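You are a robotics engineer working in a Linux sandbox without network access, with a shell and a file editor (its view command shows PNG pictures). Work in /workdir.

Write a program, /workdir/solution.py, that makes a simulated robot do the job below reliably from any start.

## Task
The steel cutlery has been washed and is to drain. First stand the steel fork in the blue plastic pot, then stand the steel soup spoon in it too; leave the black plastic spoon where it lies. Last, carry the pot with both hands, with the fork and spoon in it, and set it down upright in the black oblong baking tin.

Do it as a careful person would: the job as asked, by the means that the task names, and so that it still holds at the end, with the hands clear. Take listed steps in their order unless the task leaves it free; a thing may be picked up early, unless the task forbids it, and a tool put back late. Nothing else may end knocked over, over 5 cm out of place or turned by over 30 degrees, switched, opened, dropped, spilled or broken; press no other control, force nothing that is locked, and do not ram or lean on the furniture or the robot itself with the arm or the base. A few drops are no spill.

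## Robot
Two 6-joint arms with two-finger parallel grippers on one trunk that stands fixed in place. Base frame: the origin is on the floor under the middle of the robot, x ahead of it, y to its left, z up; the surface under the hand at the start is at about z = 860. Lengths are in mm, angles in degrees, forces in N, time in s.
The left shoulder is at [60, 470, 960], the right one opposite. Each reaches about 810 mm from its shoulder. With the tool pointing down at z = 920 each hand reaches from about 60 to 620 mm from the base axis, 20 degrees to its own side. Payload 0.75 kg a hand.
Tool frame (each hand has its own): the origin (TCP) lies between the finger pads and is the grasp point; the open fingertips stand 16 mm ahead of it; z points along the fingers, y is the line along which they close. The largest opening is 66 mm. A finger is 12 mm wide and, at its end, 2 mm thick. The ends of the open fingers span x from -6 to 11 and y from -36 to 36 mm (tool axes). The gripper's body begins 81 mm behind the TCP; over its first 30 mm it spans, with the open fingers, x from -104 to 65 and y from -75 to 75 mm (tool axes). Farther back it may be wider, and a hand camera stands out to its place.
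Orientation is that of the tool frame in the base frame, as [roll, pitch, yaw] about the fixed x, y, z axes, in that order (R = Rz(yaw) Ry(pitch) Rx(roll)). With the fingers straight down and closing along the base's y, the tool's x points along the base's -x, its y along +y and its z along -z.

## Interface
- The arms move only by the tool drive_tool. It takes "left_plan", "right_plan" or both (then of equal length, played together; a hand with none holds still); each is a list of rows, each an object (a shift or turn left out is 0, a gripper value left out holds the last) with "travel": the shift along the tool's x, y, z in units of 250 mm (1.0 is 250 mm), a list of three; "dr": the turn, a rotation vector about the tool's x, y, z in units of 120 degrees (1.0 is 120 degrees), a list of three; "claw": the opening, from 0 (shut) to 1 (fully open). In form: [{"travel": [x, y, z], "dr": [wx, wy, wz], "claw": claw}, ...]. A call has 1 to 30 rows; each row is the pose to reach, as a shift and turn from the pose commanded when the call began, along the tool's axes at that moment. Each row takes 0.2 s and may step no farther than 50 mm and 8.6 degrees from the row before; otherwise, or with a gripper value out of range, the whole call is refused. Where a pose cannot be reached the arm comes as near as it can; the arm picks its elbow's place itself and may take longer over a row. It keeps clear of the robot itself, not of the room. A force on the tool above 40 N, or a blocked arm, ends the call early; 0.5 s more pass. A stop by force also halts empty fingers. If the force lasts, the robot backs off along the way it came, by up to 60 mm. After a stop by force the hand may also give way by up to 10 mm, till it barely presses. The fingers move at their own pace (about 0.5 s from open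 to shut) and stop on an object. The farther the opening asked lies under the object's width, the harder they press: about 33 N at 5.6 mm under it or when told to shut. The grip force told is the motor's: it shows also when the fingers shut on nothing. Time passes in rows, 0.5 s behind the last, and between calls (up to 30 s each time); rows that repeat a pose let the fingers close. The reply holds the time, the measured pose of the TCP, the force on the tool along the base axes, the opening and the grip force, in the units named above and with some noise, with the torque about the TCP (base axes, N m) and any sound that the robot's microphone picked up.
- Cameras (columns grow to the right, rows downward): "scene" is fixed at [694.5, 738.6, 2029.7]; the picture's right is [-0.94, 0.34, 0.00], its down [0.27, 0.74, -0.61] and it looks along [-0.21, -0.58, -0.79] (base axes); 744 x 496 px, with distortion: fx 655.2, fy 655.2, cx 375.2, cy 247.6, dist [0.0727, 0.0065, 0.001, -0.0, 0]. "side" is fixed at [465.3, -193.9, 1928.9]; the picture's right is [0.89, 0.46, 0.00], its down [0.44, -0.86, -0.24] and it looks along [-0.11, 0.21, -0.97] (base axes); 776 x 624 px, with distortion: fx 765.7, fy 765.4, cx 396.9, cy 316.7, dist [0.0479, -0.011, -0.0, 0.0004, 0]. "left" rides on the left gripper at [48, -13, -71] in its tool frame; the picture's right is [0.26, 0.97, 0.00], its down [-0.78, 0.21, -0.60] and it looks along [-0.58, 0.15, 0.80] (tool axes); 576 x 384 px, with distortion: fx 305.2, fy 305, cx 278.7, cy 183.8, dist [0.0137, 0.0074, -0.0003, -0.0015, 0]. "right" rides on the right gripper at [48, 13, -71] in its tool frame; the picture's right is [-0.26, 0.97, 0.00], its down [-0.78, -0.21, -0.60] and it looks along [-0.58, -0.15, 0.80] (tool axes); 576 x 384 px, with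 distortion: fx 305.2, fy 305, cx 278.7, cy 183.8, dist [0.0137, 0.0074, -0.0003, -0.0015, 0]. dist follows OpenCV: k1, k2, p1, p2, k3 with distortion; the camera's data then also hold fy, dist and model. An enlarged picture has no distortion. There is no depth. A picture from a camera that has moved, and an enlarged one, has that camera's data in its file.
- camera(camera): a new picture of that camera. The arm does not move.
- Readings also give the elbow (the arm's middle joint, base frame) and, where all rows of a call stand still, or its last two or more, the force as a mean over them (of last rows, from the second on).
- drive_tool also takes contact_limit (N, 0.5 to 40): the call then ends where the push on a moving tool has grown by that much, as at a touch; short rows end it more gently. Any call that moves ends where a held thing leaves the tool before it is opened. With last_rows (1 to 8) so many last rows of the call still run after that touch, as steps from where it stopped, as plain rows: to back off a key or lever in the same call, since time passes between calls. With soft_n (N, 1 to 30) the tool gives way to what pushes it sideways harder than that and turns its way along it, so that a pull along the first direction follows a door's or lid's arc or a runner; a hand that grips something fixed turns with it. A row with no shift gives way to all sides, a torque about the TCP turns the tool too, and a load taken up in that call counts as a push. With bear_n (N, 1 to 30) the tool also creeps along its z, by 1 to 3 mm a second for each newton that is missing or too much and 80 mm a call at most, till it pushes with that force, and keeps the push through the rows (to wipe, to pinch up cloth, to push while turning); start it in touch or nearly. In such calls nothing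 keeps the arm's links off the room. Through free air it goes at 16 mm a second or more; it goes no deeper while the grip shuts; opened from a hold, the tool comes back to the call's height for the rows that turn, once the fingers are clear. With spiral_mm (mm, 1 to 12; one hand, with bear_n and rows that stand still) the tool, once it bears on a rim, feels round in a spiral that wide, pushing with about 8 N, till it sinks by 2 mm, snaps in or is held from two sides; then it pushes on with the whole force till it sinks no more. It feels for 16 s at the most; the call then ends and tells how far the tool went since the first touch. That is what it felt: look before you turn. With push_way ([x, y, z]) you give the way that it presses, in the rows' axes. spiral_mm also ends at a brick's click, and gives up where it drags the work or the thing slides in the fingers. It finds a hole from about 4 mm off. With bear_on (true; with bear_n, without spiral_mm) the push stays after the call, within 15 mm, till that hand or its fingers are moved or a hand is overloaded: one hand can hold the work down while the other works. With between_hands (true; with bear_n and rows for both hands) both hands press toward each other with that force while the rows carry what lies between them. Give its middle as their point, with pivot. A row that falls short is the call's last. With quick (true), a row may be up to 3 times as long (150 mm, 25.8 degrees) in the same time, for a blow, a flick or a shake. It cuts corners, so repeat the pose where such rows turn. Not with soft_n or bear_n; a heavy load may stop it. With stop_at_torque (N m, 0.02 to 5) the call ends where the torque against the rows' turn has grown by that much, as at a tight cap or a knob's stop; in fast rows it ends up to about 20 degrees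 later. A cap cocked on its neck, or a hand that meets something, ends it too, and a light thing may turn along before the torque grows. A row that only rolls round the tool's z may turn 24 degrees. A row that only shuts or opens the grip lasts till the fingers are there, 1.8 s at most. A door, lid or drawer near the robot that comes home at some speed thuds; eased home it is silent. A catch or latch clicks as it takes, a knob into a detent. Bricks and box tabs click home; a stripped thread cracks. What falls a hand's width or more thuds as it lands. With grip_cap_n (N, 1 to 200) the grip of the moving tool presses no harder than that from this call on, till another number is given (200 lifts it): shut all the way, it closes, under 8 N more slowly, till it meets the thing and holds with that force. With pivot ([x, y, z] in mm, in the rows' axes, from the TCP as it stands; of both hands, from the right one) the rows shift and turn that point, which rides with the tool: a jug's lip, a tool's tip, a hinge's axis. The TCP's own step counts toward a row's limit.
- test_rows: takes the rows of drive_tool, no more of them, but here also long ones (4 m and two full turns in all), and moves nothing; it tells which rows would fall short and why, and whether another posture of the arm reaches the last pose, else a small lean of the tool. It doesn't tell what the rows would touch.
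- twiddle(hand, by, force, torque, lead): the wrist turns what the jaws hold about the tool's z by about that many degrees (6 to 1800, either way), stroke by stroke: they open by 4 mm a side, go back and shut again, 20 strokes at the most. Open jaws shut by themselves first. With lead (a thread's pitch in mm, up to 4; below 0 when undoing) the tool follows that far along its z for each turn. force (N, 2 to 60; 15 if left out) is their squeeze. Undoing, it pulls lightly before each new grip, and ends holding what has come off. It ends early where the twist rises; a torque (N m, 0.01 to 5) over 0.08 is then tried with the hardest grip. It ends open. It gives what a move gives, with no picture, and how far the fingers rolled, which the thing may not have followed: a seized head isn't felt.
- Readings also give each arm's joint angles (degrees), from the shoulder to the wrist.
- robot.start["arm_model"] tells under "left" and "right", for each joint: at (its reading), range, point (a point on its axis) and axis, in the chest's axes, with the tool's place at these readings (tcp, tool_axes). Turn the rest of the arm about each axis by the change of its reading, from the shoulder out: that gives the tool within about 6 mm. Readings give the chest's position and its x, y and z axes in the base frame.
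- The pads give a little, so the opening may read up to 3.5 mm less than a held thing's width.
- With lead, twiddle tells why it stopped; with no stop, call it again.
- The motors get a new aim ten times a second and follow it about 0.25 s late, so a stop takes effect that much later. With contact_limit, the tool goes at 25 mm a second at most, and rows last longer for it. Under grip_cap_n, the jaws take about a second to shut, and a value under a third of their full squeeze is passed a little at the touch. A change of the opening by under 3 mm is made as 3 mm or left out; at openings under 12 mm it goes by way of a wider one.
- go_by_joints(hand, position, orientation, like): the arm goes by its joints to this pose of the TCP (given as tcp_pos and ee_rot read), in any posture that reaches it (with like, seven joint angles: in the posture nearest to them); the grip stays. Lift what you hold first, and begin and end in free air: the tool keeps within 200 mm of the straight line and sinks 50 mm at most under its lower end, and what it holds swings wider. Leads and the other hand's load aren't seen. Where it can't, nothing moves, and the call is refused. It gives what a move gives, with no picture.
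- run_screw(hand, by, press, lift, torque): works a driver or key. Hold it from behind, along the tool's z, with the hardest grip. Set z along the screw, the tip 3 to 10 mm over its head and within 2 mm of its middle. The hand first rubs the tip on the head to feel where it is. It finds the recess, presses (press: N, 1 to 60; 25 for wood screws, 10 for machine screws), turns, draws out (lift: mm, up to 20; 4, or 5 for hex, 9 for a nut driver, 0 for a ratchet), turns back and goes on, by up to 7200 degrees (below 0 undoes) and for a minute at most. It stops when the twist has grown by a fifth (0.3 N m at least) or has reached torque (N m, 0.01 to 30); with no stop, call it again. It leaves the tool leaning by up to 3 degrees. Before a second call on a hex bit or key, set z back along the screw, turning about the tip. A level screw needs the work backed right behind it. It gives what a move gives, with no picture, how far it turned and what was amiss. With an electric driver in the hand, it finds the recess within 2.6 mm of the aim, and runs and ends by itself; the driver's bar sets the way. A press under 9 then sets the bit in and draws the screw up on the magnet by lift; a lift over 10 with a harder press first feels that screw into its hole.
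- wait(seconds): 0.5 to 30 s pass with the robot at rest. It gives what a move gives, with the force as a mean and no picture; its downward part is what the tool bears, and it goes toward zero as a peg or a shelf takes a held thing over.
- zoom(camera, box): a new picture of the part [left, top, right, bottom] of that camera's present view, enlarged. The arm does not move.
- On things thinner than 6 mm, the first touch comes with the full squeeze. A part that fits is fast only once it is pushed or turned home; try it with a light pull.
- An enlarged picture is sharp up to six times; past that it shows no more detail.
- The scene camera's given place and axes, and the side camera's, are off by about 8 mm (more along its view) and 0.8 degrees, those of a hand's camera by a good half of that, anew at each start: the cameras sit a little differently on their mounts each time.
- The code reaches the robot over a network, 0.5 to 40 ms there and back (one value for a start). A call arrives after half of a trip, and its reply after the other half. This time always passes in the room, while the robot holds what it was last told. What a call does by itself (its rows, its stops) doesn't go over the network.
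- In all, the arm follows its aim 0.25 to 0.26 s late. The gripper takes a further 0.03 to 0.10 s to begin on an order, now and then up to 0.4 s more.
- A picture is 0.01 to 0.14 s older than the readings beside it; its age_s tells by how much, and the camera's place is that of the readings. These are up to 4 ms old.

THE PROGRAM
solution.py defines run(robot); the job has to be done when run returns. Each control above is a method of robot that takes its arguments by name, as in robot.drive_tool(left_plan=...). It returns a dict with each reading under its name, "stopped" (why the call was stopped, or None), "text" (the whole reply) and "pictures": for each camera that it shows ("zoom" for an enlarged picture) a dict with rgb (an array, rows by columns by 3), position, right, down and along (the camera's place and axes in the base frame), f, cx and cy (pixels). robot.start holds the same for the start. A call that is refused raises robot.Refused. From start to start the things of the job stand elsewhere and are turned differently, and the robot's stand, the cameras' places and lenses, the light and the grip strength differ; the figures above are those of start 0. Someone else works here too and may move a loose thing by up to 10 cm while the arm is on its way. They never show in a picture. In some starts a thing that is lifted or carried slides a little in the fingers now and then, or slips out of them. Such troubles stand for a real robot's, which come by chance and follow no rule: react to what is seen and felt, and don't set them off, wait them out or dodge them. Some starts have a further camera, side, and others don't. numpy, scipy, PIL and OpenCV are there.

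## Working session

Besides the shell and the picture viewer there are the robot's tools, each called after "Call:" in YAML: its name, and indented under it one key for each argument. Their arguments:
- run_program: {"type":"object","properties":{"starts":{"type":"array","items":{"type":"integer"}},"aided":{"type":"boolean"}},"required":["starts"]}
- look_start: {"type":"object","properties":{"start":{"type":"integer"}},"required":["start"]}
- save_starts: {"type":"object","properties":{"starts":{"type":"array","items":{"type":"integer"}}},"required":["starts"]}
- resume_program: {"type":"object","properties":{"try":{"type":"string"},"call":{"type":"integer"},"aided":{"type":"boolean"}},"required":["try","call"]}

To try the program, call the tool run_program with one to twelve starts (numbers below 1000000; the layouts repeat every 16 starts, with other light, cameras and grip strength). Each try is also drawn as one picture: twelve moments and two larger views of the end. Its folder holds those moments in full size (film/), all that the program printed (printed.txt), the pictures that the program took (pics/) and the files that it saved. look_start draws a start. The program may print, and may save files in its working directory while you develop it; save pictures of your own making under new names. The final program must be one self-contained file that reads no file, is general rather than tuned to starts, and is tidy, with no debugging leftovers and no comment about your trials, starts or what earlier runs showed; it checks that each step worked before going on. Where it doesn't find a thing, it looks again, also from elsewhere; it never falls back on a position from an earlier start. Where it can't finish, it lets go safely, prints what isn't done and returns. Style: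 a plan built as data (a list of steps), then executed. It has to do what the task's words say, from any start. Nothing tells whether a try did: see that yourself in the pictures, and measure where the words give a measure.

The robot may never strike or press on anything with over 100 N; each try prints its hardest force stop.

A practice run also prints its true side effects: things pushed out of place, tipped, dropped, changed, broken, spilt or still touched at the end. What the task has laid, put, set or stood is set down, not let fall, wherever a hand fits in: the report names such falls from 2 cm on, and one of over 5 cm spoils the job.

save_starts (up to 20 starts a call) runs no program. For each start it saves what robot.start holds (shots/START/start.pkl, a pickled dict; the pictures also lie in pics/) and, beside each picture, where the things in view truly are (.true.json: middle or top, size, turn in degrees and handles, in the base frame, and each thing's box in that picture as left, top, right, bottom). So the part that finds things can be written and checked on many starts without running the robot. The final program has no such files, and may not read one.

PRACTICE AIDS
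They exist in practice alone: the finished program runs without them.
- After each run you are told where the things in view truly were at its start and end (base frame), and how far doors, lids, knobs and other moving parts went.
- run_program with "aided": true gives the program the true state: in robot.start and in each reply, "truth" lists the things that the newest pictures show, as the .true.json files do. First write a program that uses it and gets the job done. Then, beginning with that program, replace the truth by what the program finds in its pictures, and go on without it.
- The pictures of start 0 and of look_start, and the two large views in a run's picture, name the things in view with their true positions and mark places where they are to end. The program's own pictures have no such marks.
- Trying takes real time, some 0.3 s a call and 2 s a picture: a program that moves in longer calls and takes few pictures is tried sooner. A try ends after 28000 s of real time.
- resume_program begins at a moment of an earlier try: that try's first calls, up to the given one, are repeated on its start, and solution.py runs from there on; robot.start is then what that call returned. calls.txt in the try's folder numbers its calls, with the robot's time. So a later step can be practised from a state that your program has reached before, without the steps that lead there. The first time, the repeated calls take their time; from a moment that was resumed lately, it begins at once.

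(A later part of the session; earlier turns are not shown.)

View /workdir/tmp/m_scene_0.png

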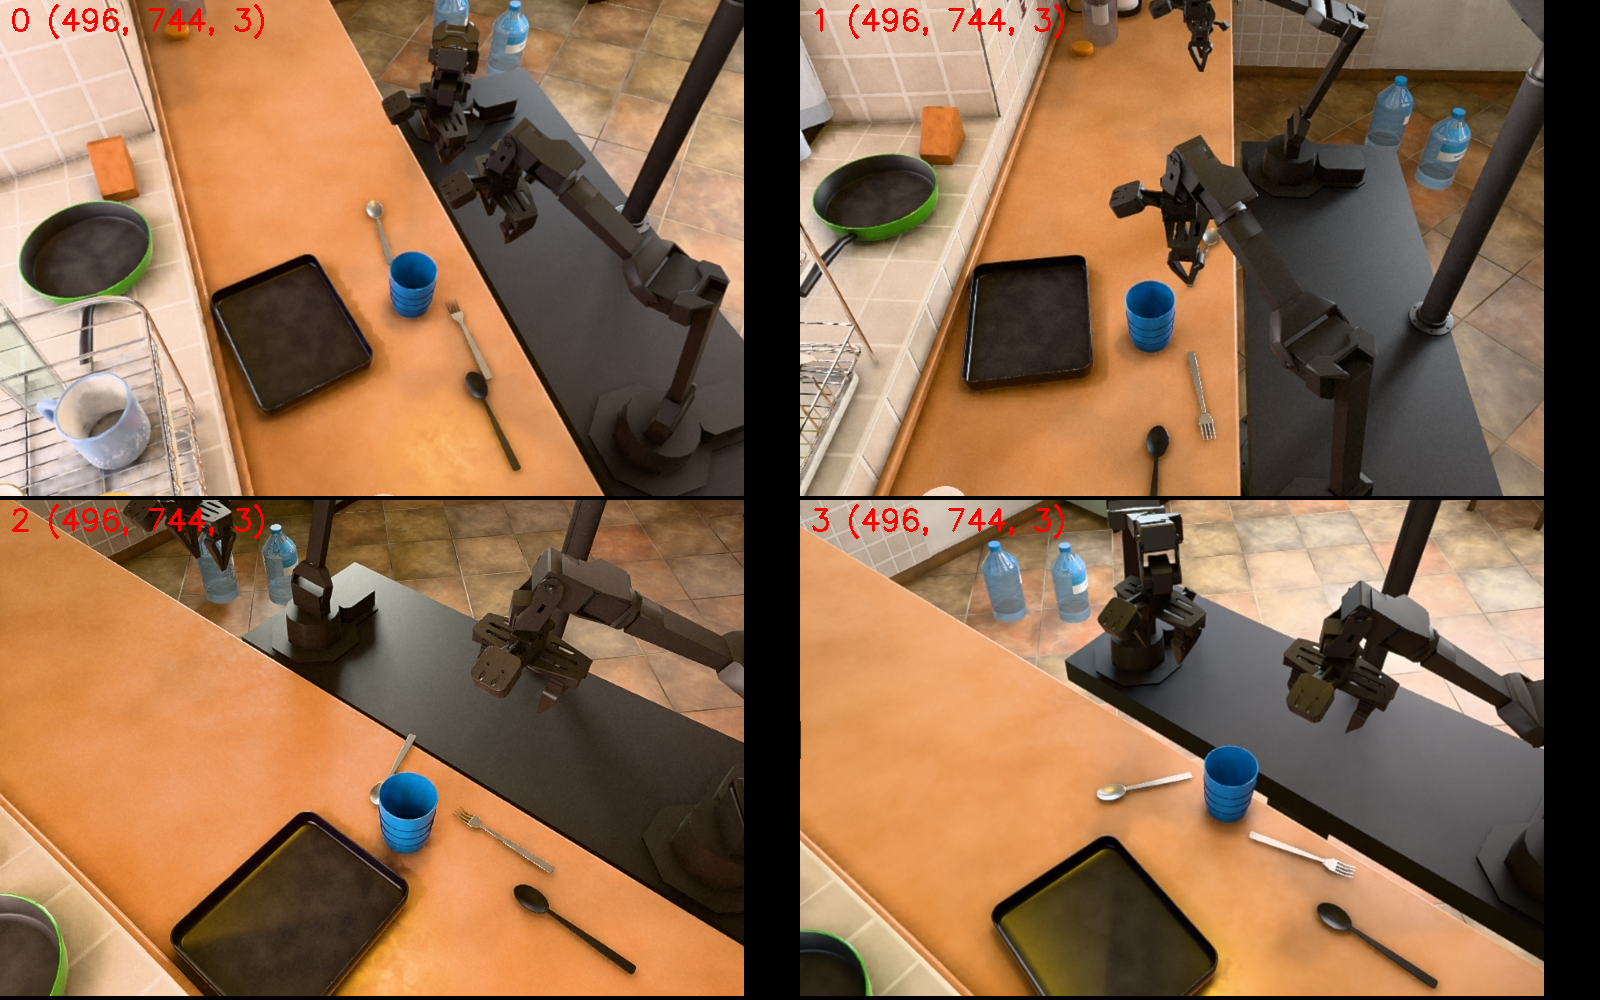

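View /workdir/tmp/m_scene_1.png

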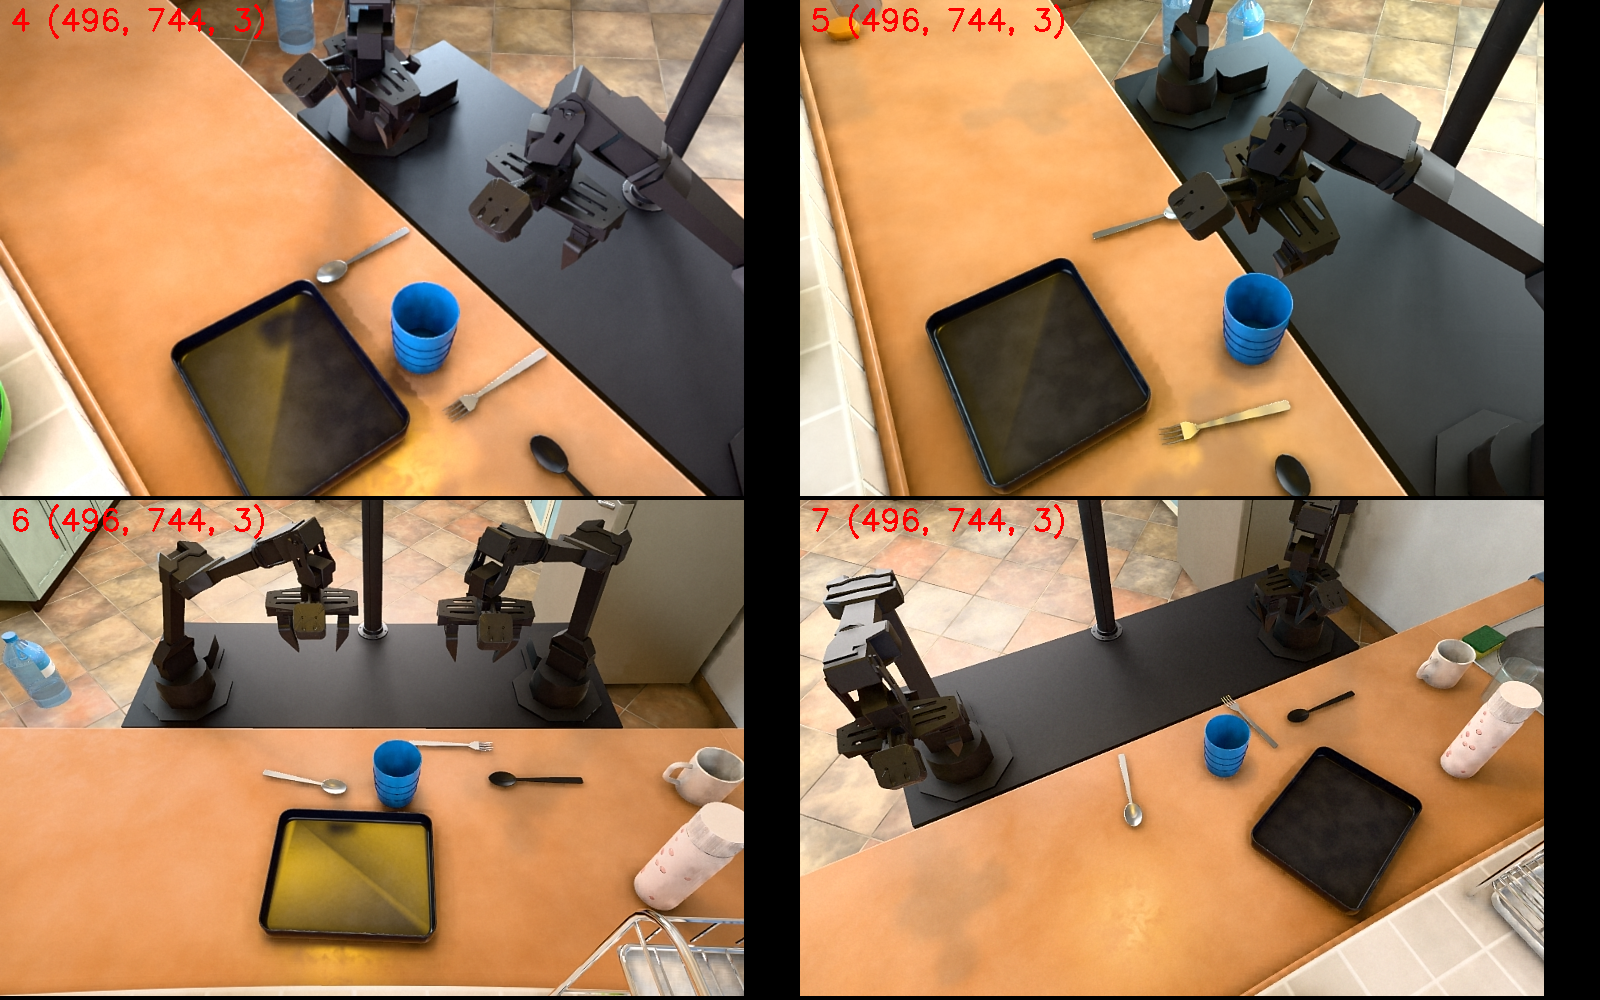

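View /workdir/tmp/m_scene_2.png

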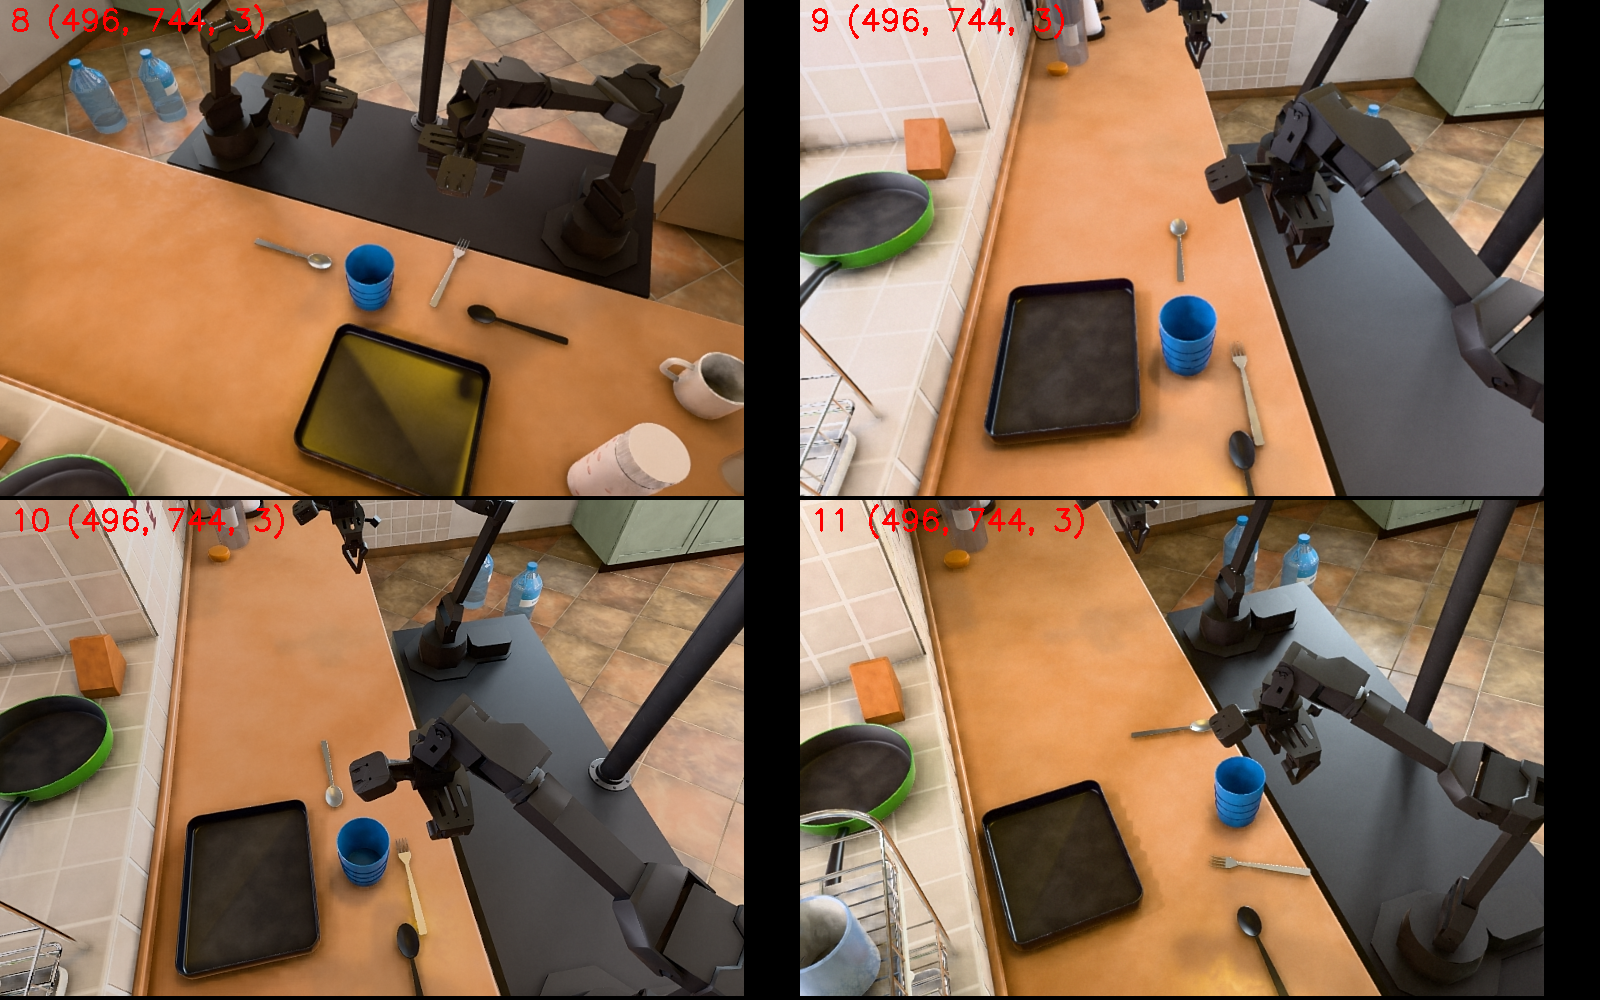

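View /workdir/tmp/m_scene_3.png

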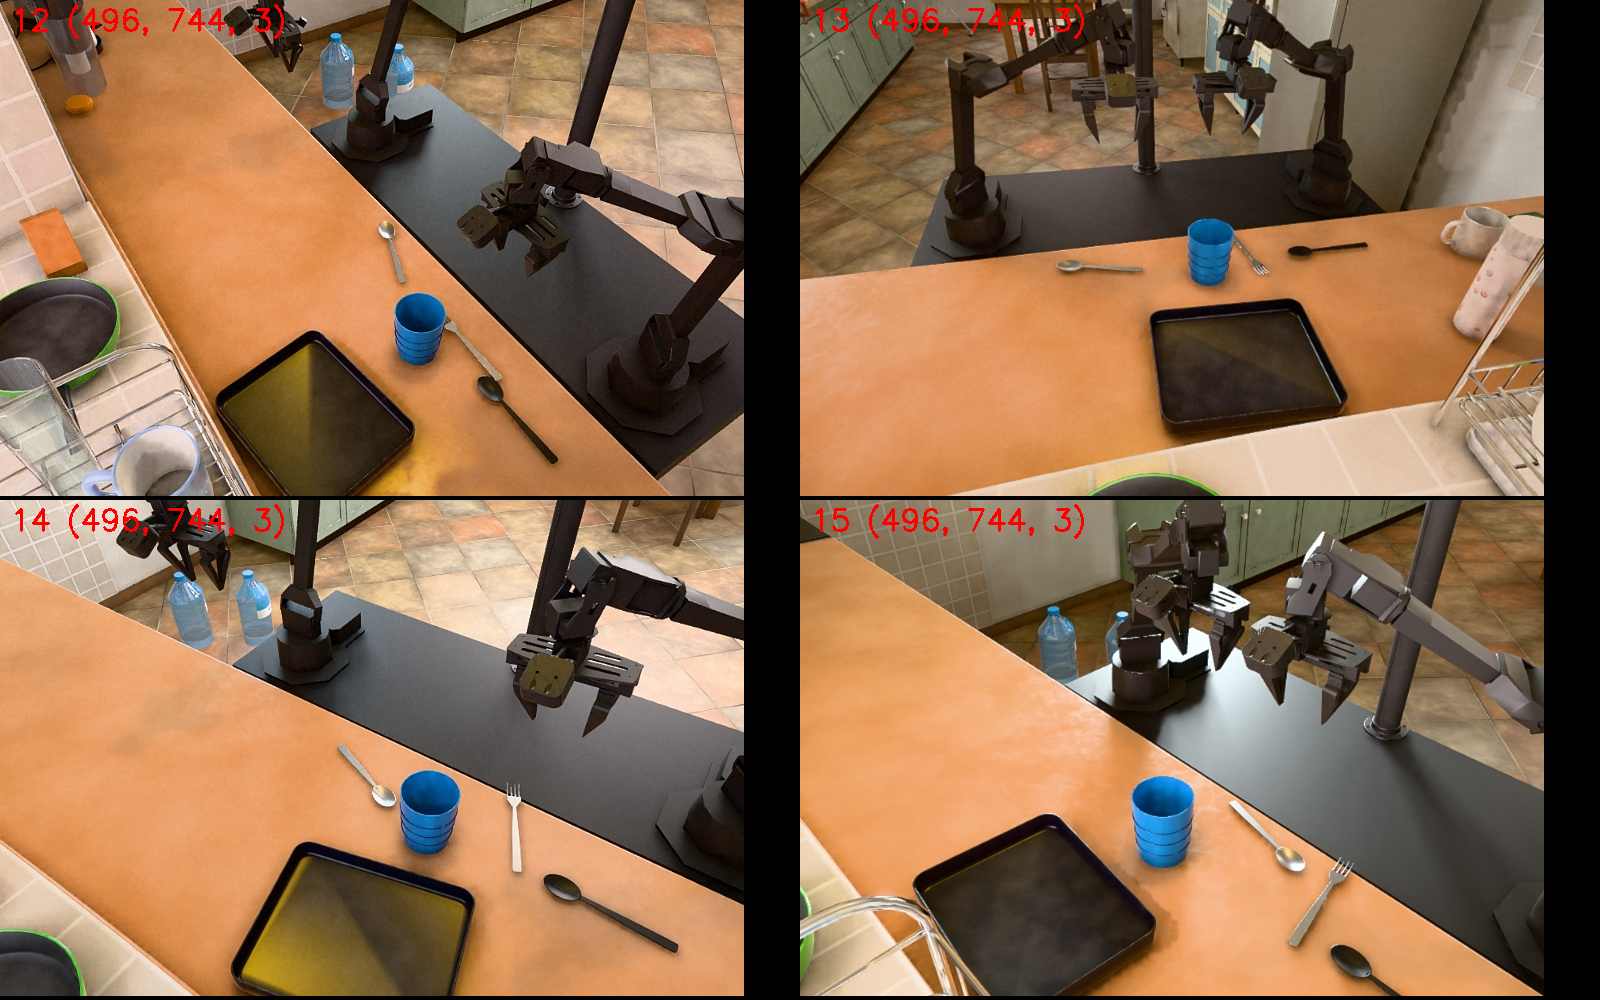

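```bash
cd /workdir; cat > tmp/mont2.py <<'E'
import pickle, json, numpy as np, cv2
from PIL import Image
ims=[]
for s in range(16):
    d=pickle.load(open(f'shots/{s}/start.pkl','rb'))
    im=d['pictures']['side']['rgb'].copy()
    im=cv2.resize(im,(466,374),interpolation=cv2.INTER_AREA)
    cv2.putText(im,f'{s}',(10,30),0,1,(255,0,0),2)
    ims.append(im)
Image.fromarray(np.vstack([np.hstack(ims[i*4:i*4+4]) for i in range(4)])).save('tmp/m_side.png')
E
python3 tmp/mont2.py
```

```text
(no output)
```

View /workdir/tmp/m_side.png

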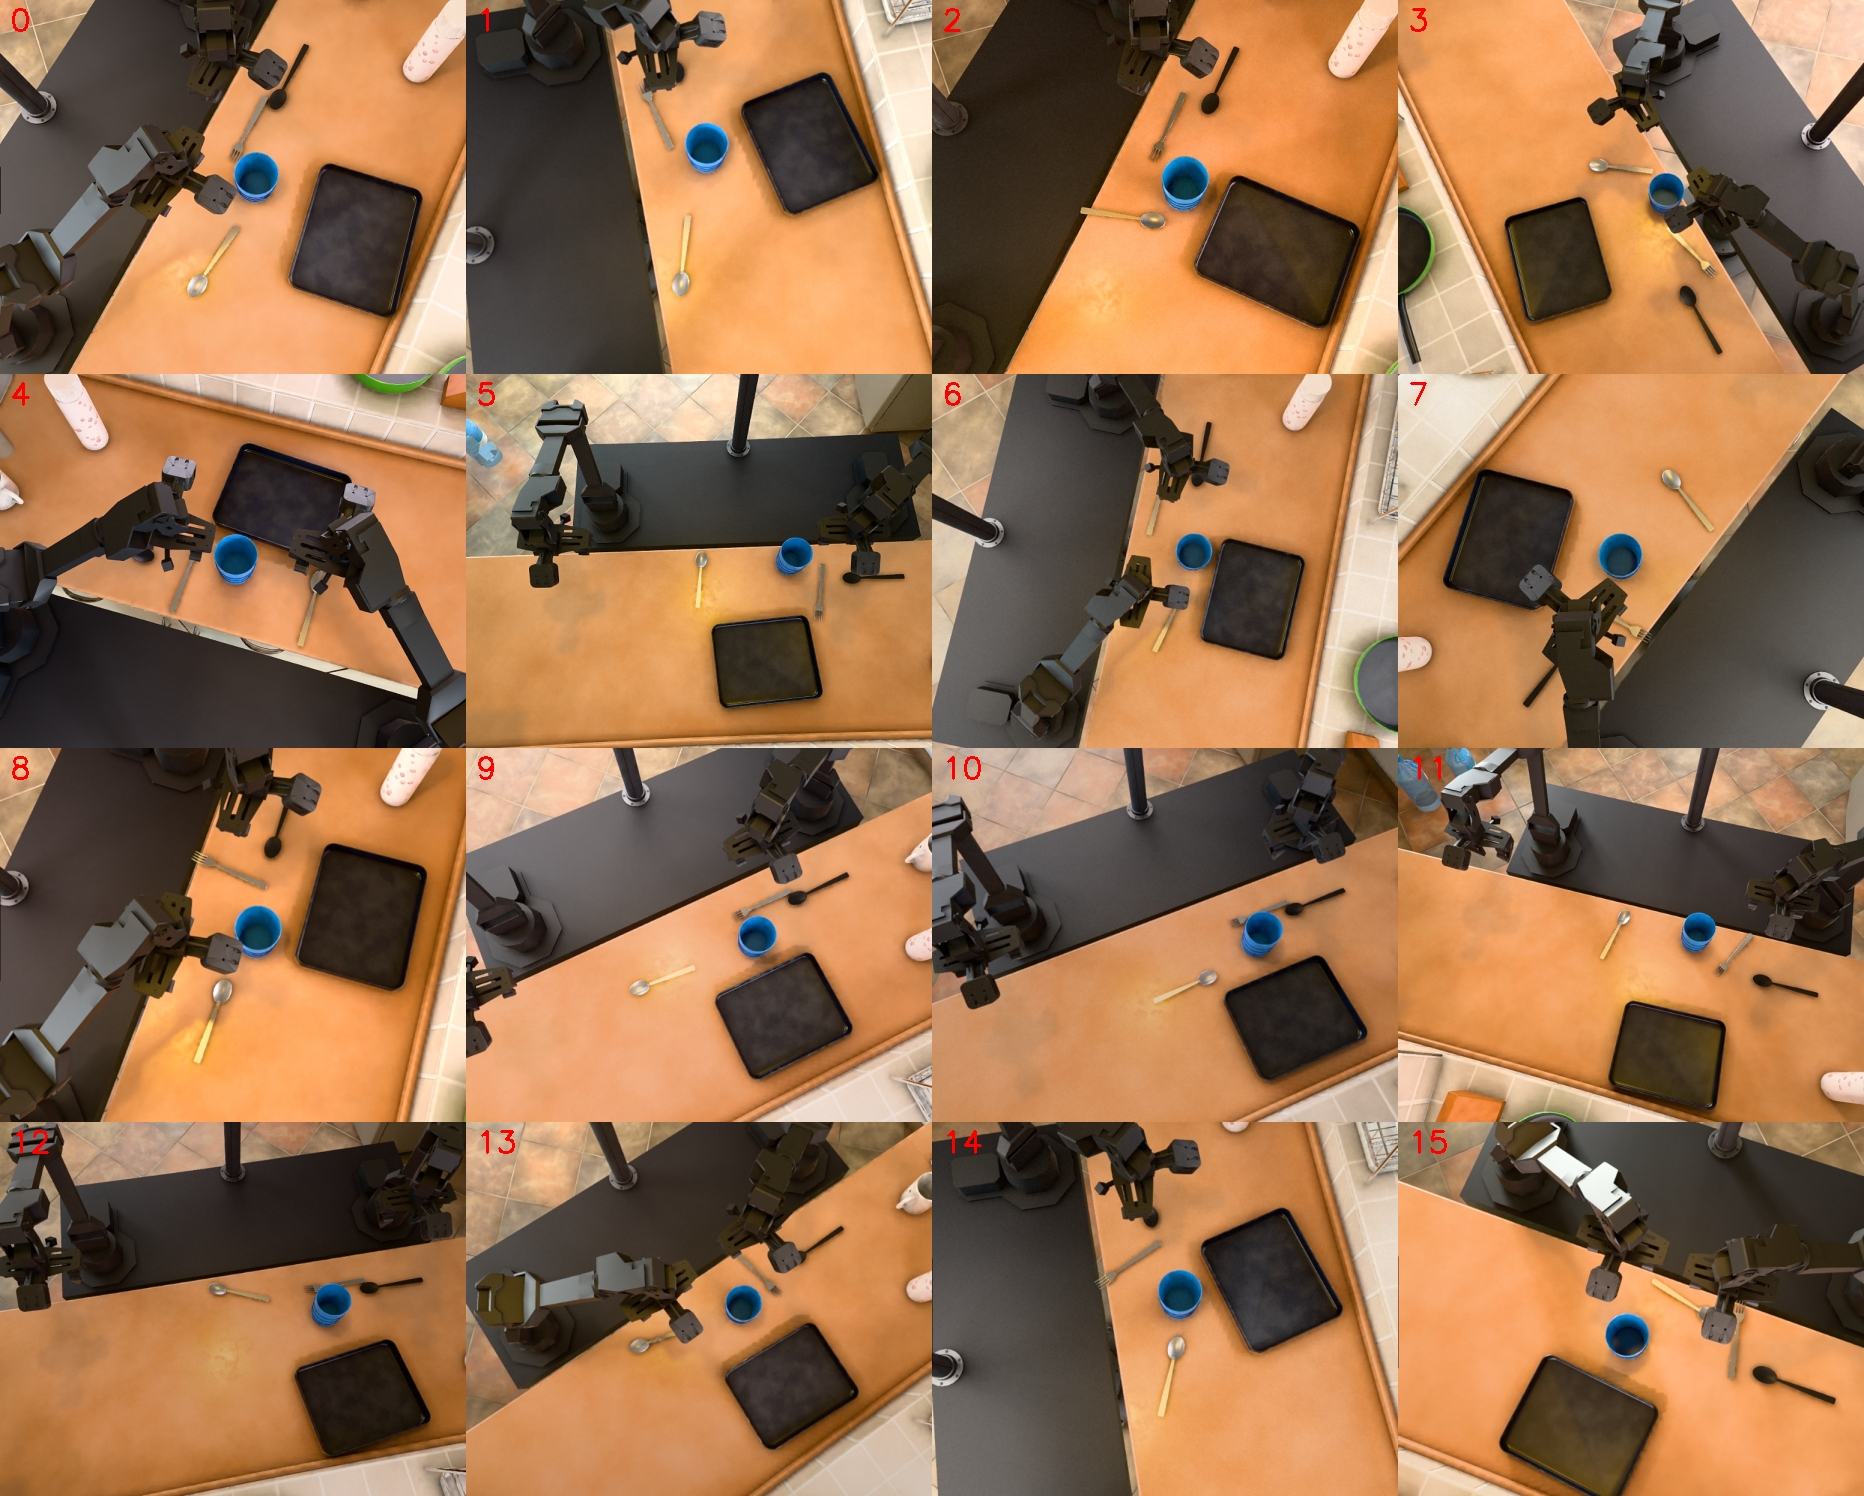

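```bash
cd /workdir; cat > devlib.py <<'E'
import numpy as np, pickle, time
from scipy.spatial.transform import Rotation as Rot, Slerp
np.set_printoptions(precision=1, suppress=True, linewidth=160)
def R_of(rpy): return Rot.from_euler('xyz', rpy, degrees=True).as_matrix()
def rpy_of(R): return Rot.from_matrix(R).as_euler('xyz', degrees=True)
def rv(v): return Rot.from_rotvec(np.radians(np.array(v,float))).as_matrix()
def down(heading, pitch=0.0):
    """tool down, -x toward heading; pitch>0 leans z toward -x"""
    return rv([0,0,heading]) @ np.diag([-1.,1,-1]) @ rv([0,-pitch,0])
def project(pic, P):
    P=np.atleast_2d(P)-pic['position']
    x=P@pic['right']/(P@pic['along']); y=P@pic['down']/(P@pic['along'])
    k=pic.get('dist',np.zeros(5)); r2=x*x+y*y
    g=1+k[0]*r2+k[1]*r2*r2+k[4]*r2**3
    xd=x*g+2*k[2]*x*y+k[3]*(r2+2*x*x); yd=y*g+k[2]*(r2+2*y*y)+2*k[3]*x*y
    return np.stack([pic['f']*xd+pic['cx'], pic.get('fy',pic['f'])*yd+pic['cy']],-1)
class Rig:
    def __init__(s, robot):
        s.r=robot; s.last=robot.start; s.cmd={h:s.pose(h) for h in ('left','right')}; s.log=[]; s.claw={'left':1.,'right':1.}
    def pose(s,h): return np.array(s.last[h+'_tcp_pos']), R_of(s.last[h+'_ee_rot'])
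    def show(s,h,tag=''):
        p,R=s.pose(h); cp,cR=s.cmd[h]; L=s.last
        print(f"{tag} {h} t={L['time']} p={p} dp={p-cp} dR={np.degrees(Rot.from_matrix(R@cR.T).as_rotvec())} F={L[h+'_contact_force']} T={L[h+'_wrist_torque']} gap={L[h+'_finger_gap']} g={L[h+'_gripper_force']} q={L[h+'_joint angles']} stop={L['stopped']}")
    def joints(s,h,p,R,**k):
        s.last=s.r.go_by_joints(hand=h,position=[float(v) for v in p],orientation=[float(v) for v in rpy_of(R)],**k); s.cmd[h]=(np.array(p,float),R); return s.last
    def rows(s,h,poses,claw=None):
        p0,R0=s.cmd[h]
        return [dict(travel=(R0.T@(p-p0)/250).tolist(), dr=(np.degrees(Rot.from_matrix(R0.T@R).as_rotvec())/120).tolist(), **({} if claw is None else {'claw':claw})) for p,R in poses]
    def line(s,h,p,R,n):
        p0,R0=s.cmd[h]; w=Rot.from_matrix(R@R0.T).as_rotvec()
        return [(p0+(np.array(p)-p0)*t, Rot.from_rotvec(w*t).as_matrix()@R0) for t in np.arange(1,n+1)/n]
    def go(s,goals,step=30,turn=7,hold=1,claw=None,**k):
        n=1
        for h,(p,R) in goals.items():
            p0,R0=s.cmd[h]
            n=max(n,int(np.ceil(np.linalg.norm(np.array(p)-p0)/step)),int(np.ceil(np.degrees(Rot.from_matrix(R@R0.T).magnitude())/turn)))
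        paths={h:s.line(h,p,R,n)+[(np.array(p,float),R)]*hold for h,(p,R) in goals.items()}
        return s.play(paths,claw,**k)
    def play(s,paths,claw=None,**k):
        n=len(next(iter(paths.values())))
        for i in range(0,n,30):
            s.last=s.r.drive_tool(**{h+'_plan':s.rows(h,P[i:i+30],claw) for h,P in paths.items()},**k)
            for h,P in paths.items(): s.cmd[h]=P[i:i+30][-1]
            if s.last['stopped']:
                print('STOPPED',s.last['text'])
                for h in paths: s.cmd[h]=s.pose(h)
                break
        return s.last
    def pic(s,cam,tag='',box=None):
        r=s.r.camera(camera=cam) if box is None else s.r.zoom(camera=cam,box=[int(v) for v in box])
        pic=list(r['pictures'].values())[0]
        s.log.append(dict(tag=tag,cam=cam,pic=pic,read={k:v for k,v in {**s.last,**r}.items() if k!='pictures'}))
        s.lastpic=r
        return pic
    def save(s,name='log.pkl'): pickle.dump(s.log,open(name,'wb'))
E
cat > exp1.py <<'E'
def run(robot):
    g=Rig(robot)
    T={t['name']:t for t in robot.start['truth']}
    print(robot.start['truth'])
    r=g.joints('left',[250,430,1130],down(0)); print(r['text']); g.show('left')
    g.joints('right',[250,-430,1130],down(0)); g.show('right')
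    for cam in ('scene','side'):
        pic=g.pic(cam,'wide')
        for n in ('fork','soup spoon','cutlery pot'):
            c=project(pic,T[n]['centre'])[0]; w=75 if n!='cutlery pot' else 55
            z=g.pic(cam,n,[c[0]-w,c[1]-w,c[0]+w,c[1]+w])
    print(g.lastpic['text']); print({k:(v if k!='rgb' else v.shape) for k,v in z.items()}, list(g.lastpic))
    f=T['fork']; d=np.array([np.cos(np.radians(f['yaw'])),np.sin(np.radians(f['yaw'])),0])
    G=np.array(f['centre'])-60*d; G[2]=860
    R=down(f['yaw'],0)
    for h in (200,120,60):
        r=g.go({'left':(G+[0,0,h],R)},claw=0.6); g.show('left',h)
        g.pic('left',f'h{h}')
    print(r['text'], r['pictures'].keys())
    for h in range(40,-1,-3):
        g.go({'left':(G+[0,0,h],R)}); g.show('left',h)
    g.pic('left','down')
    c=project(pic,G+[0,0,30])[0]
    g.pic('side','down',[c[0]-80,c[1]-80,c[0]+80,c[1]+80])
    c=project(robot.start['pictures']['scene'],G+[0,0,60])[0]
    g.pic('scene','down',[c[0]-90,c[1]-90,c[0]+90,c[1]+90])
    g.go({'left':(G+[0,0,5],R)}); g.show('left',5)
    g.go({'left':(G+[0,0,5],R)},claw=0,hold=4); g.show('left','shut')
    g.pic('left','shut')
    g.go({'left':(G+[0,0,60],R)},step=10); g.show('left','lift')
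    g.pic('left','lift')
    g.go({'left':(G+[0,0,200],R)},step=20); g.show('left','lift')
    g.pic('left','lift2')
    print(g.lastpic['truth'])
    g.save()
E
cat devlib.py exp1.py > solution.py
```

```text
(no output)
```

Call:
run_program:
  starts: [0]
  aided: true

```text
start 0: the program ran to its end; ended at 29 s after 40 calls; force stops 3, the hardest at 54 N; side effects: none; picture: runs/002_start0/film.png
truly, at the start (base frame, mm): fork middle [294.0, 180.0, 863.0], turned -90.0 degrees; cutlery pot middle [372.0, 57.0, 918.0], turned -92.0 degrees; soup spoon middle [368.0, -143.0, 863.0], turned -97.0 degrees; pie tin middle [631.0, 47.0, 877.0], turned 99.0 degrees; salad spoon middle [324.0, 350.0, 863.0], turned -90.0 degrees
truly, at the end (base frame, mm): fork middle [290.0, 179.0, 863.0], turned -89.0 degrees; cutlery pot middle [372.0, 57.0, 918.0], turned -92.0 degrees; soup spoon middle [368.0, -143.0, 863.0], turned -97.0 degrees; pie tin middle [631.0, 47.0, 877.0], turned 99.0 degrees; salad spoon middle [324.0, 350.0, 863.0], turned -90.0 degrees; drinking bottle cap middle [600.0, 510.0, 1077.0], turned -90.0 degrees; drinking bottle middle [600.0, 510.0, 977.0], turned -90.0 degrees
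truly, parts that move: cutlery drawer slides from 0 (shut) to 351 (open) mm: 0 at the start, 0 to 0 on the way, 0 at the end
.6, 0.0, 121.7, -0.3, 52.1, -45.5]
left_elbow: [120.0, 410.9, 1254.0]
right_tcp_pos: [251.6, -429.4, 1126.1]
right_ee_rot: [-179.9, -1.2, -179.9]
right_contact_force: [0.5, 2.0, 2.9]
right_mean force: [1.12, 1.81, 2.18]
right_wrist_torque: [-0.1, 0.2, -0.05]
right_finger_gap: 66.0
right_gripper_force: 0.1
right_joint angles: [11.8, -28.5, 0.0, 104.3, 0.1, 105.5, 11.7]
right_elbow: [-29.0, -489.0, 1252.1]
left joints allow a turn about the tool's z of: [130.0, -220.0]
chest position: [0.1, -0.3, 960.1]
chest axes: [[1.0, 0.0, -0.0001], [0.0, 1.0, 0.0001], [0.0001, -0.0001, 1.0]]
stops so far: 3, the hardest at 54 N
stopped in row 1 (left hand): the force on the tool passed its limit at 54 N (the readings are from after the stop); the commanded pose is now the measured one
shut left t=25.1 p=[296.4 238.6 877. ] dp=[0. 0. 0.] dR=[0. 0. 0.] F=[1.1, 1.3, 6.9] T=[-0.06, -0.08, 0.02] gap=34.3 g=0.0 q=[44.5, 4.6, 0.0, 121.7, -0.3, 52.1, -45.5] stop=stopped in row 1 (left hand): the force on the tool passed its limit at 54 N (the readings are from after the stop); the commanded pose is now the measured one
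lift left t=26.9 p=[286.3 242.7 910.2] dp=[-7.7  2.7 -9.8] dR=[ 1.6  2.5 -0.1] F=[-0.9, -1.3, -10.4] T=[-0.17, -0.34, -0.01] gap=35.0 g=0.1 q=[44.7, 2.0, 0.0, 117.5, 0.7, 63.4, -45.7] stop=None
lift left t=29.0 p=[ 291.6  238.4 1049.2] dp=[ -2.4  -1.6 -10.8] dR=[ 1.5  2.6 -0.3] F=[0.6, -0.6, -9.2] T=[-0.28, -0.3, -0.06] gap=35.0 g=0.1 q=[44.6, -4.1, 0.0, 96.9, 0.7, 90.1, -45.8] stop=None
[{'name': 'fork', 'centre': [290.0, 179.0, 863.0], 'size': [190.0, 20.0, 8.0], 'yaw': -89.0, 'tilt': 1, 'foot_top_z': [857.0, 868.0]}, {'name': 'cutlery pot', 'centre': [372.0, 57.0, 918.0], 'size': [96.0, 91.0, 115.0], 'yaw': -92.0, 'tilt': 0, 'foot_top_z': [860.0, 975.0]}, {'name': 'soup spoon', 'centre': [368.0, -143.0, 863.0], 'size': [190.0, 30.0, 8.0], 'yaw': -97.0, 'tilt': 1, 'foot_top_z': [857.0, 868.0]}, {'name': 'pie tin', 'centre': [631.0, 47.0, 877.0], 'size': [300.0, 240.0, 35.0], 'yaw': 99.0, 'tilt': 0, 'foot_top_z': [860.0, 895.0]}, {'name': 'salad spoon', 'centre': [324.0, 350.0, 863.0], 'size': [200.0, 32.0, 8.0], 'yaw': -90.0, 'tilt': 1, 'foot_top_z': [857.0, 868.0]}, {'name': 'drinking bottle cap', 'centre': [600.0, 510.0, 1077.0], 'size': [68.0, 68.0, 40.0], 'yaw': -90.0, 'tilt': 0, 'foot_top_z': [1057.0, 1097.0]}, {'name': 'drinking bottle', 'centre': [600.0, 510.0, 977.0], 'size': [72.0, 72.0, 234.0], 'yaw': -90.0, 'tilt': 0, 'foot_top_z': [860.0, 1094.0]}]
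```

```bash
cd /workdir; ls runs/002_start0 runs/002_start0/pics | head -70 | tr '\n' ' '; grep -E "^(\S+ left| left| right|stopped in|\{)" runs/002_start0/printed.txt | cut -c1-330; cat runs/002_start0/calls.txt | head -8 | cut -c1-200
```

```text
runs/002_start0: calls.txt film film.png log.pkl pics printed.txt solution.py  runs/002_start0/pics: 000_left.json 000_left.png 000_right.json 000_right.png 000_scene.json 000_scene.png 000_side.json 000_side.png 003_scene.json 003_scene.png 004_zoom.json 004_zoom.png 005_zoom.json 005_zoom.png 006_zoom.json 006_zoom.png 007_side.json 007_side.png 008_zoom.json 008_zoom.png 009_zoom.json 009_zoom.png 010_zoom.json 010_zoom.png 012_left.json 012_left.png 014_left.json 014_left.png 017_left.json 017_left.png 034_left.json 034_left.png 035_zoom.json 035_zoom.png 036_zoom.json 036_zoom.png 039_left.json 039_left.png 042_left.json 042_left.png 044_left.json 044_left.png  left t=1.7 p=[ 253.3  429.1 1126.8] dp=[ 3.3 -0.9 -3.2] dR=[ 0.3  1.2 -0.2] F=[9.7, -3.0, 8.2] T=[0.18, 0.35, 0.08] gap=66.0 g=0.1 q=[12.1, -28.1, 0.0, 103.9, -0.1, 105.6, 11.8] stop=None
 right t=4.0 p=[ 252.4 -428.9 1127.2] dp=[ 2.4  1.1 -2.8] dR=[-0.3  1.3  0.2] F=[9.9, 2.8, 9.6] T=[-0.07, 0.3, 0.01] gap=66.0 g=0.0 q=[12.1, -28.2, 0.0, 103.8, 0.0, 105.7, 11.8] stop=None
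{'position': array([ 465.3, -193.9, 1928.9]), 'right': array([0.9, 0.5, 0. ]), 'down': array([ 0.4, -0.9, -0.2]), 'along': array([-0.1,  0.2, -1. ]), 'f': 4376.8, 'cx': 261.8, 'cy': 392.5, 'age_s': 0.085, 'rgb': (628, 776, 3)} ['stopped', 'text', '5.72 times; it has an f, cx and cy of its own', 'truth', 'pictures']
200 left t=7.5 p=[ 291.2  242.9 1058.9] dp=[-2.8  2.9 -1.1] dR=[0.6 0.7 0.6] F=[-8.6, 10.1, -4.7] T=[0.28, 0.3, 0.03] gap=40.0 g=0.0 q=[44.4, -6.1, 0.0, 97.3, 0.1, 89.8, -45.0] stop=None
120 left t=8.9 p=[291.  241.7 982. ] dp=[-3.   1.7  2. ] dR=[-0.   0.   0.3] F=[-0.1, -0.2, 6.3] T=[0.25, 0.36, 0.06] gap=40.0 g=0.1 q=[44.7, -4.4, 0.0, 110.2, 0.0, 74.2, -45.0] stop=None
60 left t=10.0 p=[292.6 239.5 921. ] dp=[-1.4 -0.5  1. ] dR=[0.1 0.1 0.2] F=[-0.2, -1.3, 7.1] T=[0.26, 0.34, 0.08] gap=40.0 g=0.1 q=[44.8, 0.4, 0.0, 117.1, -0.1, 62.5, -45.1] stop=None
40 left t=11.0 p=[293.  239.2 900.7] dp=[-1.  -0.8  0.7] dR=[0.1 0.  0.2] F=[0.0, -2.7, 6.7] T=[0.21, 0.35, 0.07] gap=40.0 g=0.1 q=[44.7, 2.5, 0.0, 119.0, -0.1, 58.7, -45.1] stop=None
37 left t=11.9 p=[293.8 239.3 898. ] dp=[-0.2 -0.7  1. ] dR=[-0.   0.   0.2] F=[-0.6, -2.3, 6.6] T=[0.22, 0.36, 0.07] gap=40.0 g=0.0 q=[44.7, 2.8, 0.0, 119.2, -0.1, 58.1, -45.2] stop=None
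34 left t=12.8 p=[293.6 239.7 894.2] dp=[-0.4 -0.3  0.2] dR=[0.1 0.  0.2] F=[-0.4, -1.6, 6.6] T=[0.25, 0.36, 0.08] gap=40.0 g=0.0 q=[44.6, 3.1, 0.0, 119.6, -0.1, 57.3, -45.2] stop=None
31 left t=13.7 p=[293.3 240.1 890.4] dp=[-0.7  0.1 -0.6] dR=[0.1 0.1 0.2] F=[1.6, -1.0, 7.0] T=[0.28, 0.35, 0.04] gap=40.0 g=0.1 q=[44.6, 3.5, 0.0, 120.0, -0.1, 56.7, -45.2] stop=None
28 left t=14.7 p=[293.6 239.8 887.7] dp=[-0.4 -0.2 -0.3] dR=[0.1 0.  0.2] F=[1.0, -1.7, 7.4] T=[0.24, 0.38, 0.09] gap=40.0 g=0.0 q=[44.6, 3.9, 0.0, 120.2, -0.1, 56.1, -45.2] stop=None
25 left t=15.6 p=[293.1 240.3 885. ] dp=[-0.9  0.3  0. ] dR=[0.1 0.  0.2] F=[0.8, -2.1, 6.7] T=[0.23, 0.35, 0.05] gap=40.0 g=0.1 q=[44.6, 4.1, 0.0, 120.5, -0.1, 55.5, -45.2] stop=None
22 left t=16.5 p=[293.6 239.6 882.3] dp=[-0.4 -0.4  0.3] dR=[0.1 0.  0.2] F=[1.9, -1.4, 7.6] T=[0.23, 0.34, 0.05] gap=40.0 g=0.3 q=[44.6, 4.5, 0.0, 120.6, -0.1, 55.0, -45.2] stop=None
19 left t=17.4 p=[294.  239.5 879.2] dp=[ 0.  -0.5  0.2] dR=[0.1 0.  0.2] F=[0.9, -1.2, 7.5] T=[0.28, 0.31, 0.09] gap=40.0 g=0.0 q=[44.6, 4.9, 0.0, 120.8, -0.1, 54.4, -45.2] stop=None
16 left t=18.4 p=[294.3 239.2 876.4] dp=[ 0.3 -0.8  0.4] dR=[0.1 0.  0.2] F=[2.5, -0.8, 11.4] T=[0.25, 0.47, 0.09] gap=39.8 g=0.0 q=[44.6, 5.3, 0.0, 120.9, -0.1, 53.9, -45.2] stop=None
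13 left t=19.3 p=[294.6 239.3 876.4] dp=[ 0.6 -0.7  3.4] dR=[-0.   0.   0.2] F=[3.8, -4.0, 18.7] T=[0.36, 0.74, 0.0] gap=40.2 g=1.0 q=[44.5, 5.3, 0.0, 120.9, -0.1, 53.8, -45.3] stop=None
10 left t=20.2 p=[294.8 239.3 876.4] dp=[ 0.8 -0.7  6.4] dR=[-0.1 -0.2  0.2] F=[2.8, -1.8, 25.3] T=[0.47, 0.99, 0.05] gap=40.7 g=1.2 q=[44.5, 5.1, 0.0, 121.1, -0.1, 53.6, -45.3] stop=None
7 left t=21.1 p=[294.7 239.4 876.4] dp=[ 0.7 -0.6  9.4] dR=[-0.2 -0.4  0.1] F=[0.7, 1.0, 33.5] T=[0.56, 1.21, -0.01] gap=40.9 g=2.4 q=[44.5, 5.1, 0.0, 121.2, -0.1, 53.4, -45.3] stop=None
stopped in row 2 (left hand): the force on the tool passed its limit at 43 N (the readings are from after the stop); the commanded pose is now the measured one
4 left t=22.2 p=[294.5 239.4 876.5] dp=[0. 0. 0.] dR=[0. 0. 0.] F=[-0.8, -1.1, 3.9] T=[-0.11, -0.05, -0.08] gap=40.7 g=2.2 q=[44.5, 5.0, 0.0, 121.3, 0.0, 53.3, -45.4] stop=stopped in row 2 (left hand): the force on the tool passed its limit at 43 N (the readings are from after the stop); the commanded pose is now the measured on
stopped in row 2 (left hand): the force on the tool passed its limit at 45 N (the readings are from after the stop); the commanded pose is now the measured one
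1 left t=23.3 p=[294.4 239.4 876.6] dp=[0. 0. 0.] dR=[0. 0. 0.] F=[-2.4, 0.1, 4.1] T=[-0.08, -0.1, -0.06] gap=40.7 g=2.0 q=[44.5, 4.8, 0.0, 121.5, -0.1, 53.0, -45.4] stop=stopped in row 2 (left hand): the force on the tool passed its limit at 45 N (the readings are from after the stop); the commanded pose is now the measured one
5 left t=24.3 p=[294.9 239.4 876.6] dp=[ 0.9 -0.6 11.6] dR=[-0.6 -0.7  0. ] F=[-2.7, 3.7, 31.1] T=[0.72, 1.23, -0.02] gap=41.2 g=4.1 q=[44.5, 4.8, 0.0, 121.5, -0.2, 52.8, -45.4] stop=None
stopped in row 1 (left hand): the force on the tool passed its limit at 54 N (the readings are from after the stop); the commanded pose is now the measured one
shut left t=25.1 p=[296.4 238.6 877. ] dp=[0. 0. 0.] dR=[0. 0. 0.] F=[1.1, 1.3, 6.9] T=[-0.06, -0.08, 0.02] gap=34.3 g=0.0 q=[44.5, 4.6, 0.0, 121.7, -0.3, 52.1, -45.5] stop=stopped in row 1 (left hand): the force on the tool passed its limit at 54 N (the readings are from after the stop); the commanded pose is now the measured o
lift left t=26.9 p=[286.3 242.7 910.2] dp=[-7.7  2.7 -9.8] dR=[ 1.6  2.5 -0.1] F=[-0.9, -1.3, -10.4] T=[-0.17, -0.34, -0.01] gap=35.0 g=0.1 q=[44.7, 2.0, 0.0, 117.5, 0.7, 63.4, -45.7] stop=None
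lift left t=29.0 p=[ 291.6  238.4 1049.2] dp=[ -2.4  -1.6 -10.8] dR=[ 1.5  2.6 -0.3] F=[0.6, -0.6, -9.2] T=[-0.28, -0.3, -0.06] gap=35.0 g=0.1 q=[44.6, -4.1, 0.0, 96.9, 0.7, 90.1, -45.8] stop=None
1 1.7 s go_by_joints
2 4.0 s go_by_joints
3 4.0 s camera
4 4.0 s zoom
5 4.0 s zoom
6 4.1 s zoom
7 4.1 s camera
8 4.1 s zoom
```

View /workdir/runs/002_start0/film.png

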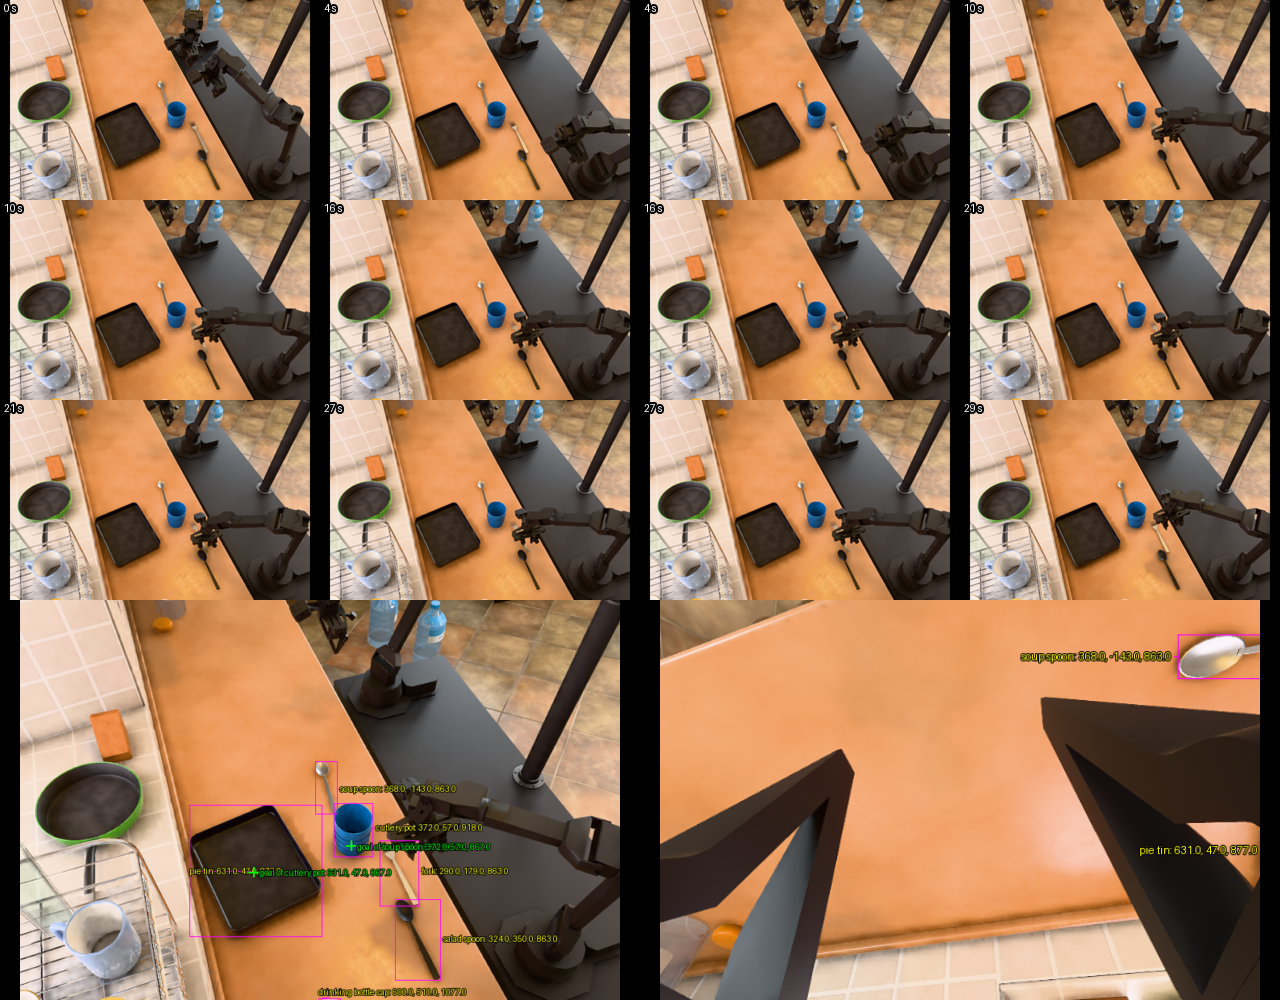

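```bash
cd /workdir; cat > mont.py <<'E'
import sys, numpy as np, cv2
def mont(ims, out, cols=3, w=600):
    ims=[cv2.imread(i) if isinstance(i,str) else i for i in ims]
    ims=[cv2.resize(i,(w,int(i.shape[0]*w/i.shape[1])),interpolation=cv2.INTER_AREA) for i in ims]
    rows=[]
    for k in range(0,len(ims),cols):
        r=ims[k:k+cols]; h=max(i.shape[0] for i in r)
        r=[np.pad(i,((0,h-i.shape[0]),(0,0),(0,0))) for i in r]+[np.zeros((h,w,3),np.uint8)]*(cols-len(r))
        rows.append(np.hstack(r))
    cv2.imwrite(out,np.vstack(rows))
if __name__=='__main__':
    ims=[]
    for f in sys.argv[4:]:
        i=cv2.imread(f); cv2.putText(i,'/'.join(f.split('/')[-3::2])[:-4],(5,20),0,0.6,(0,255,0),2); ims.append(i)
    mont(ims,sys.argv[1],int(sys.argv[2]),int(sys.argv[3]))
E
P=runs/002_start0/pics; python3 mont.py tmp/a.png 3 560 $P/004_zoom.png $P/005_zoom.png $P/006_zoom.png $P/008_zoom.png $P/009_zoom.png $P/010_zoom.png;  python3 mont.py tmp/b.png 3 560 $P/012_left.png $P/014_left.png $P/017_left.png $P/034_left.png $P/035_zoom.png $P/036_zoom.png
```

```text
(no output)
```

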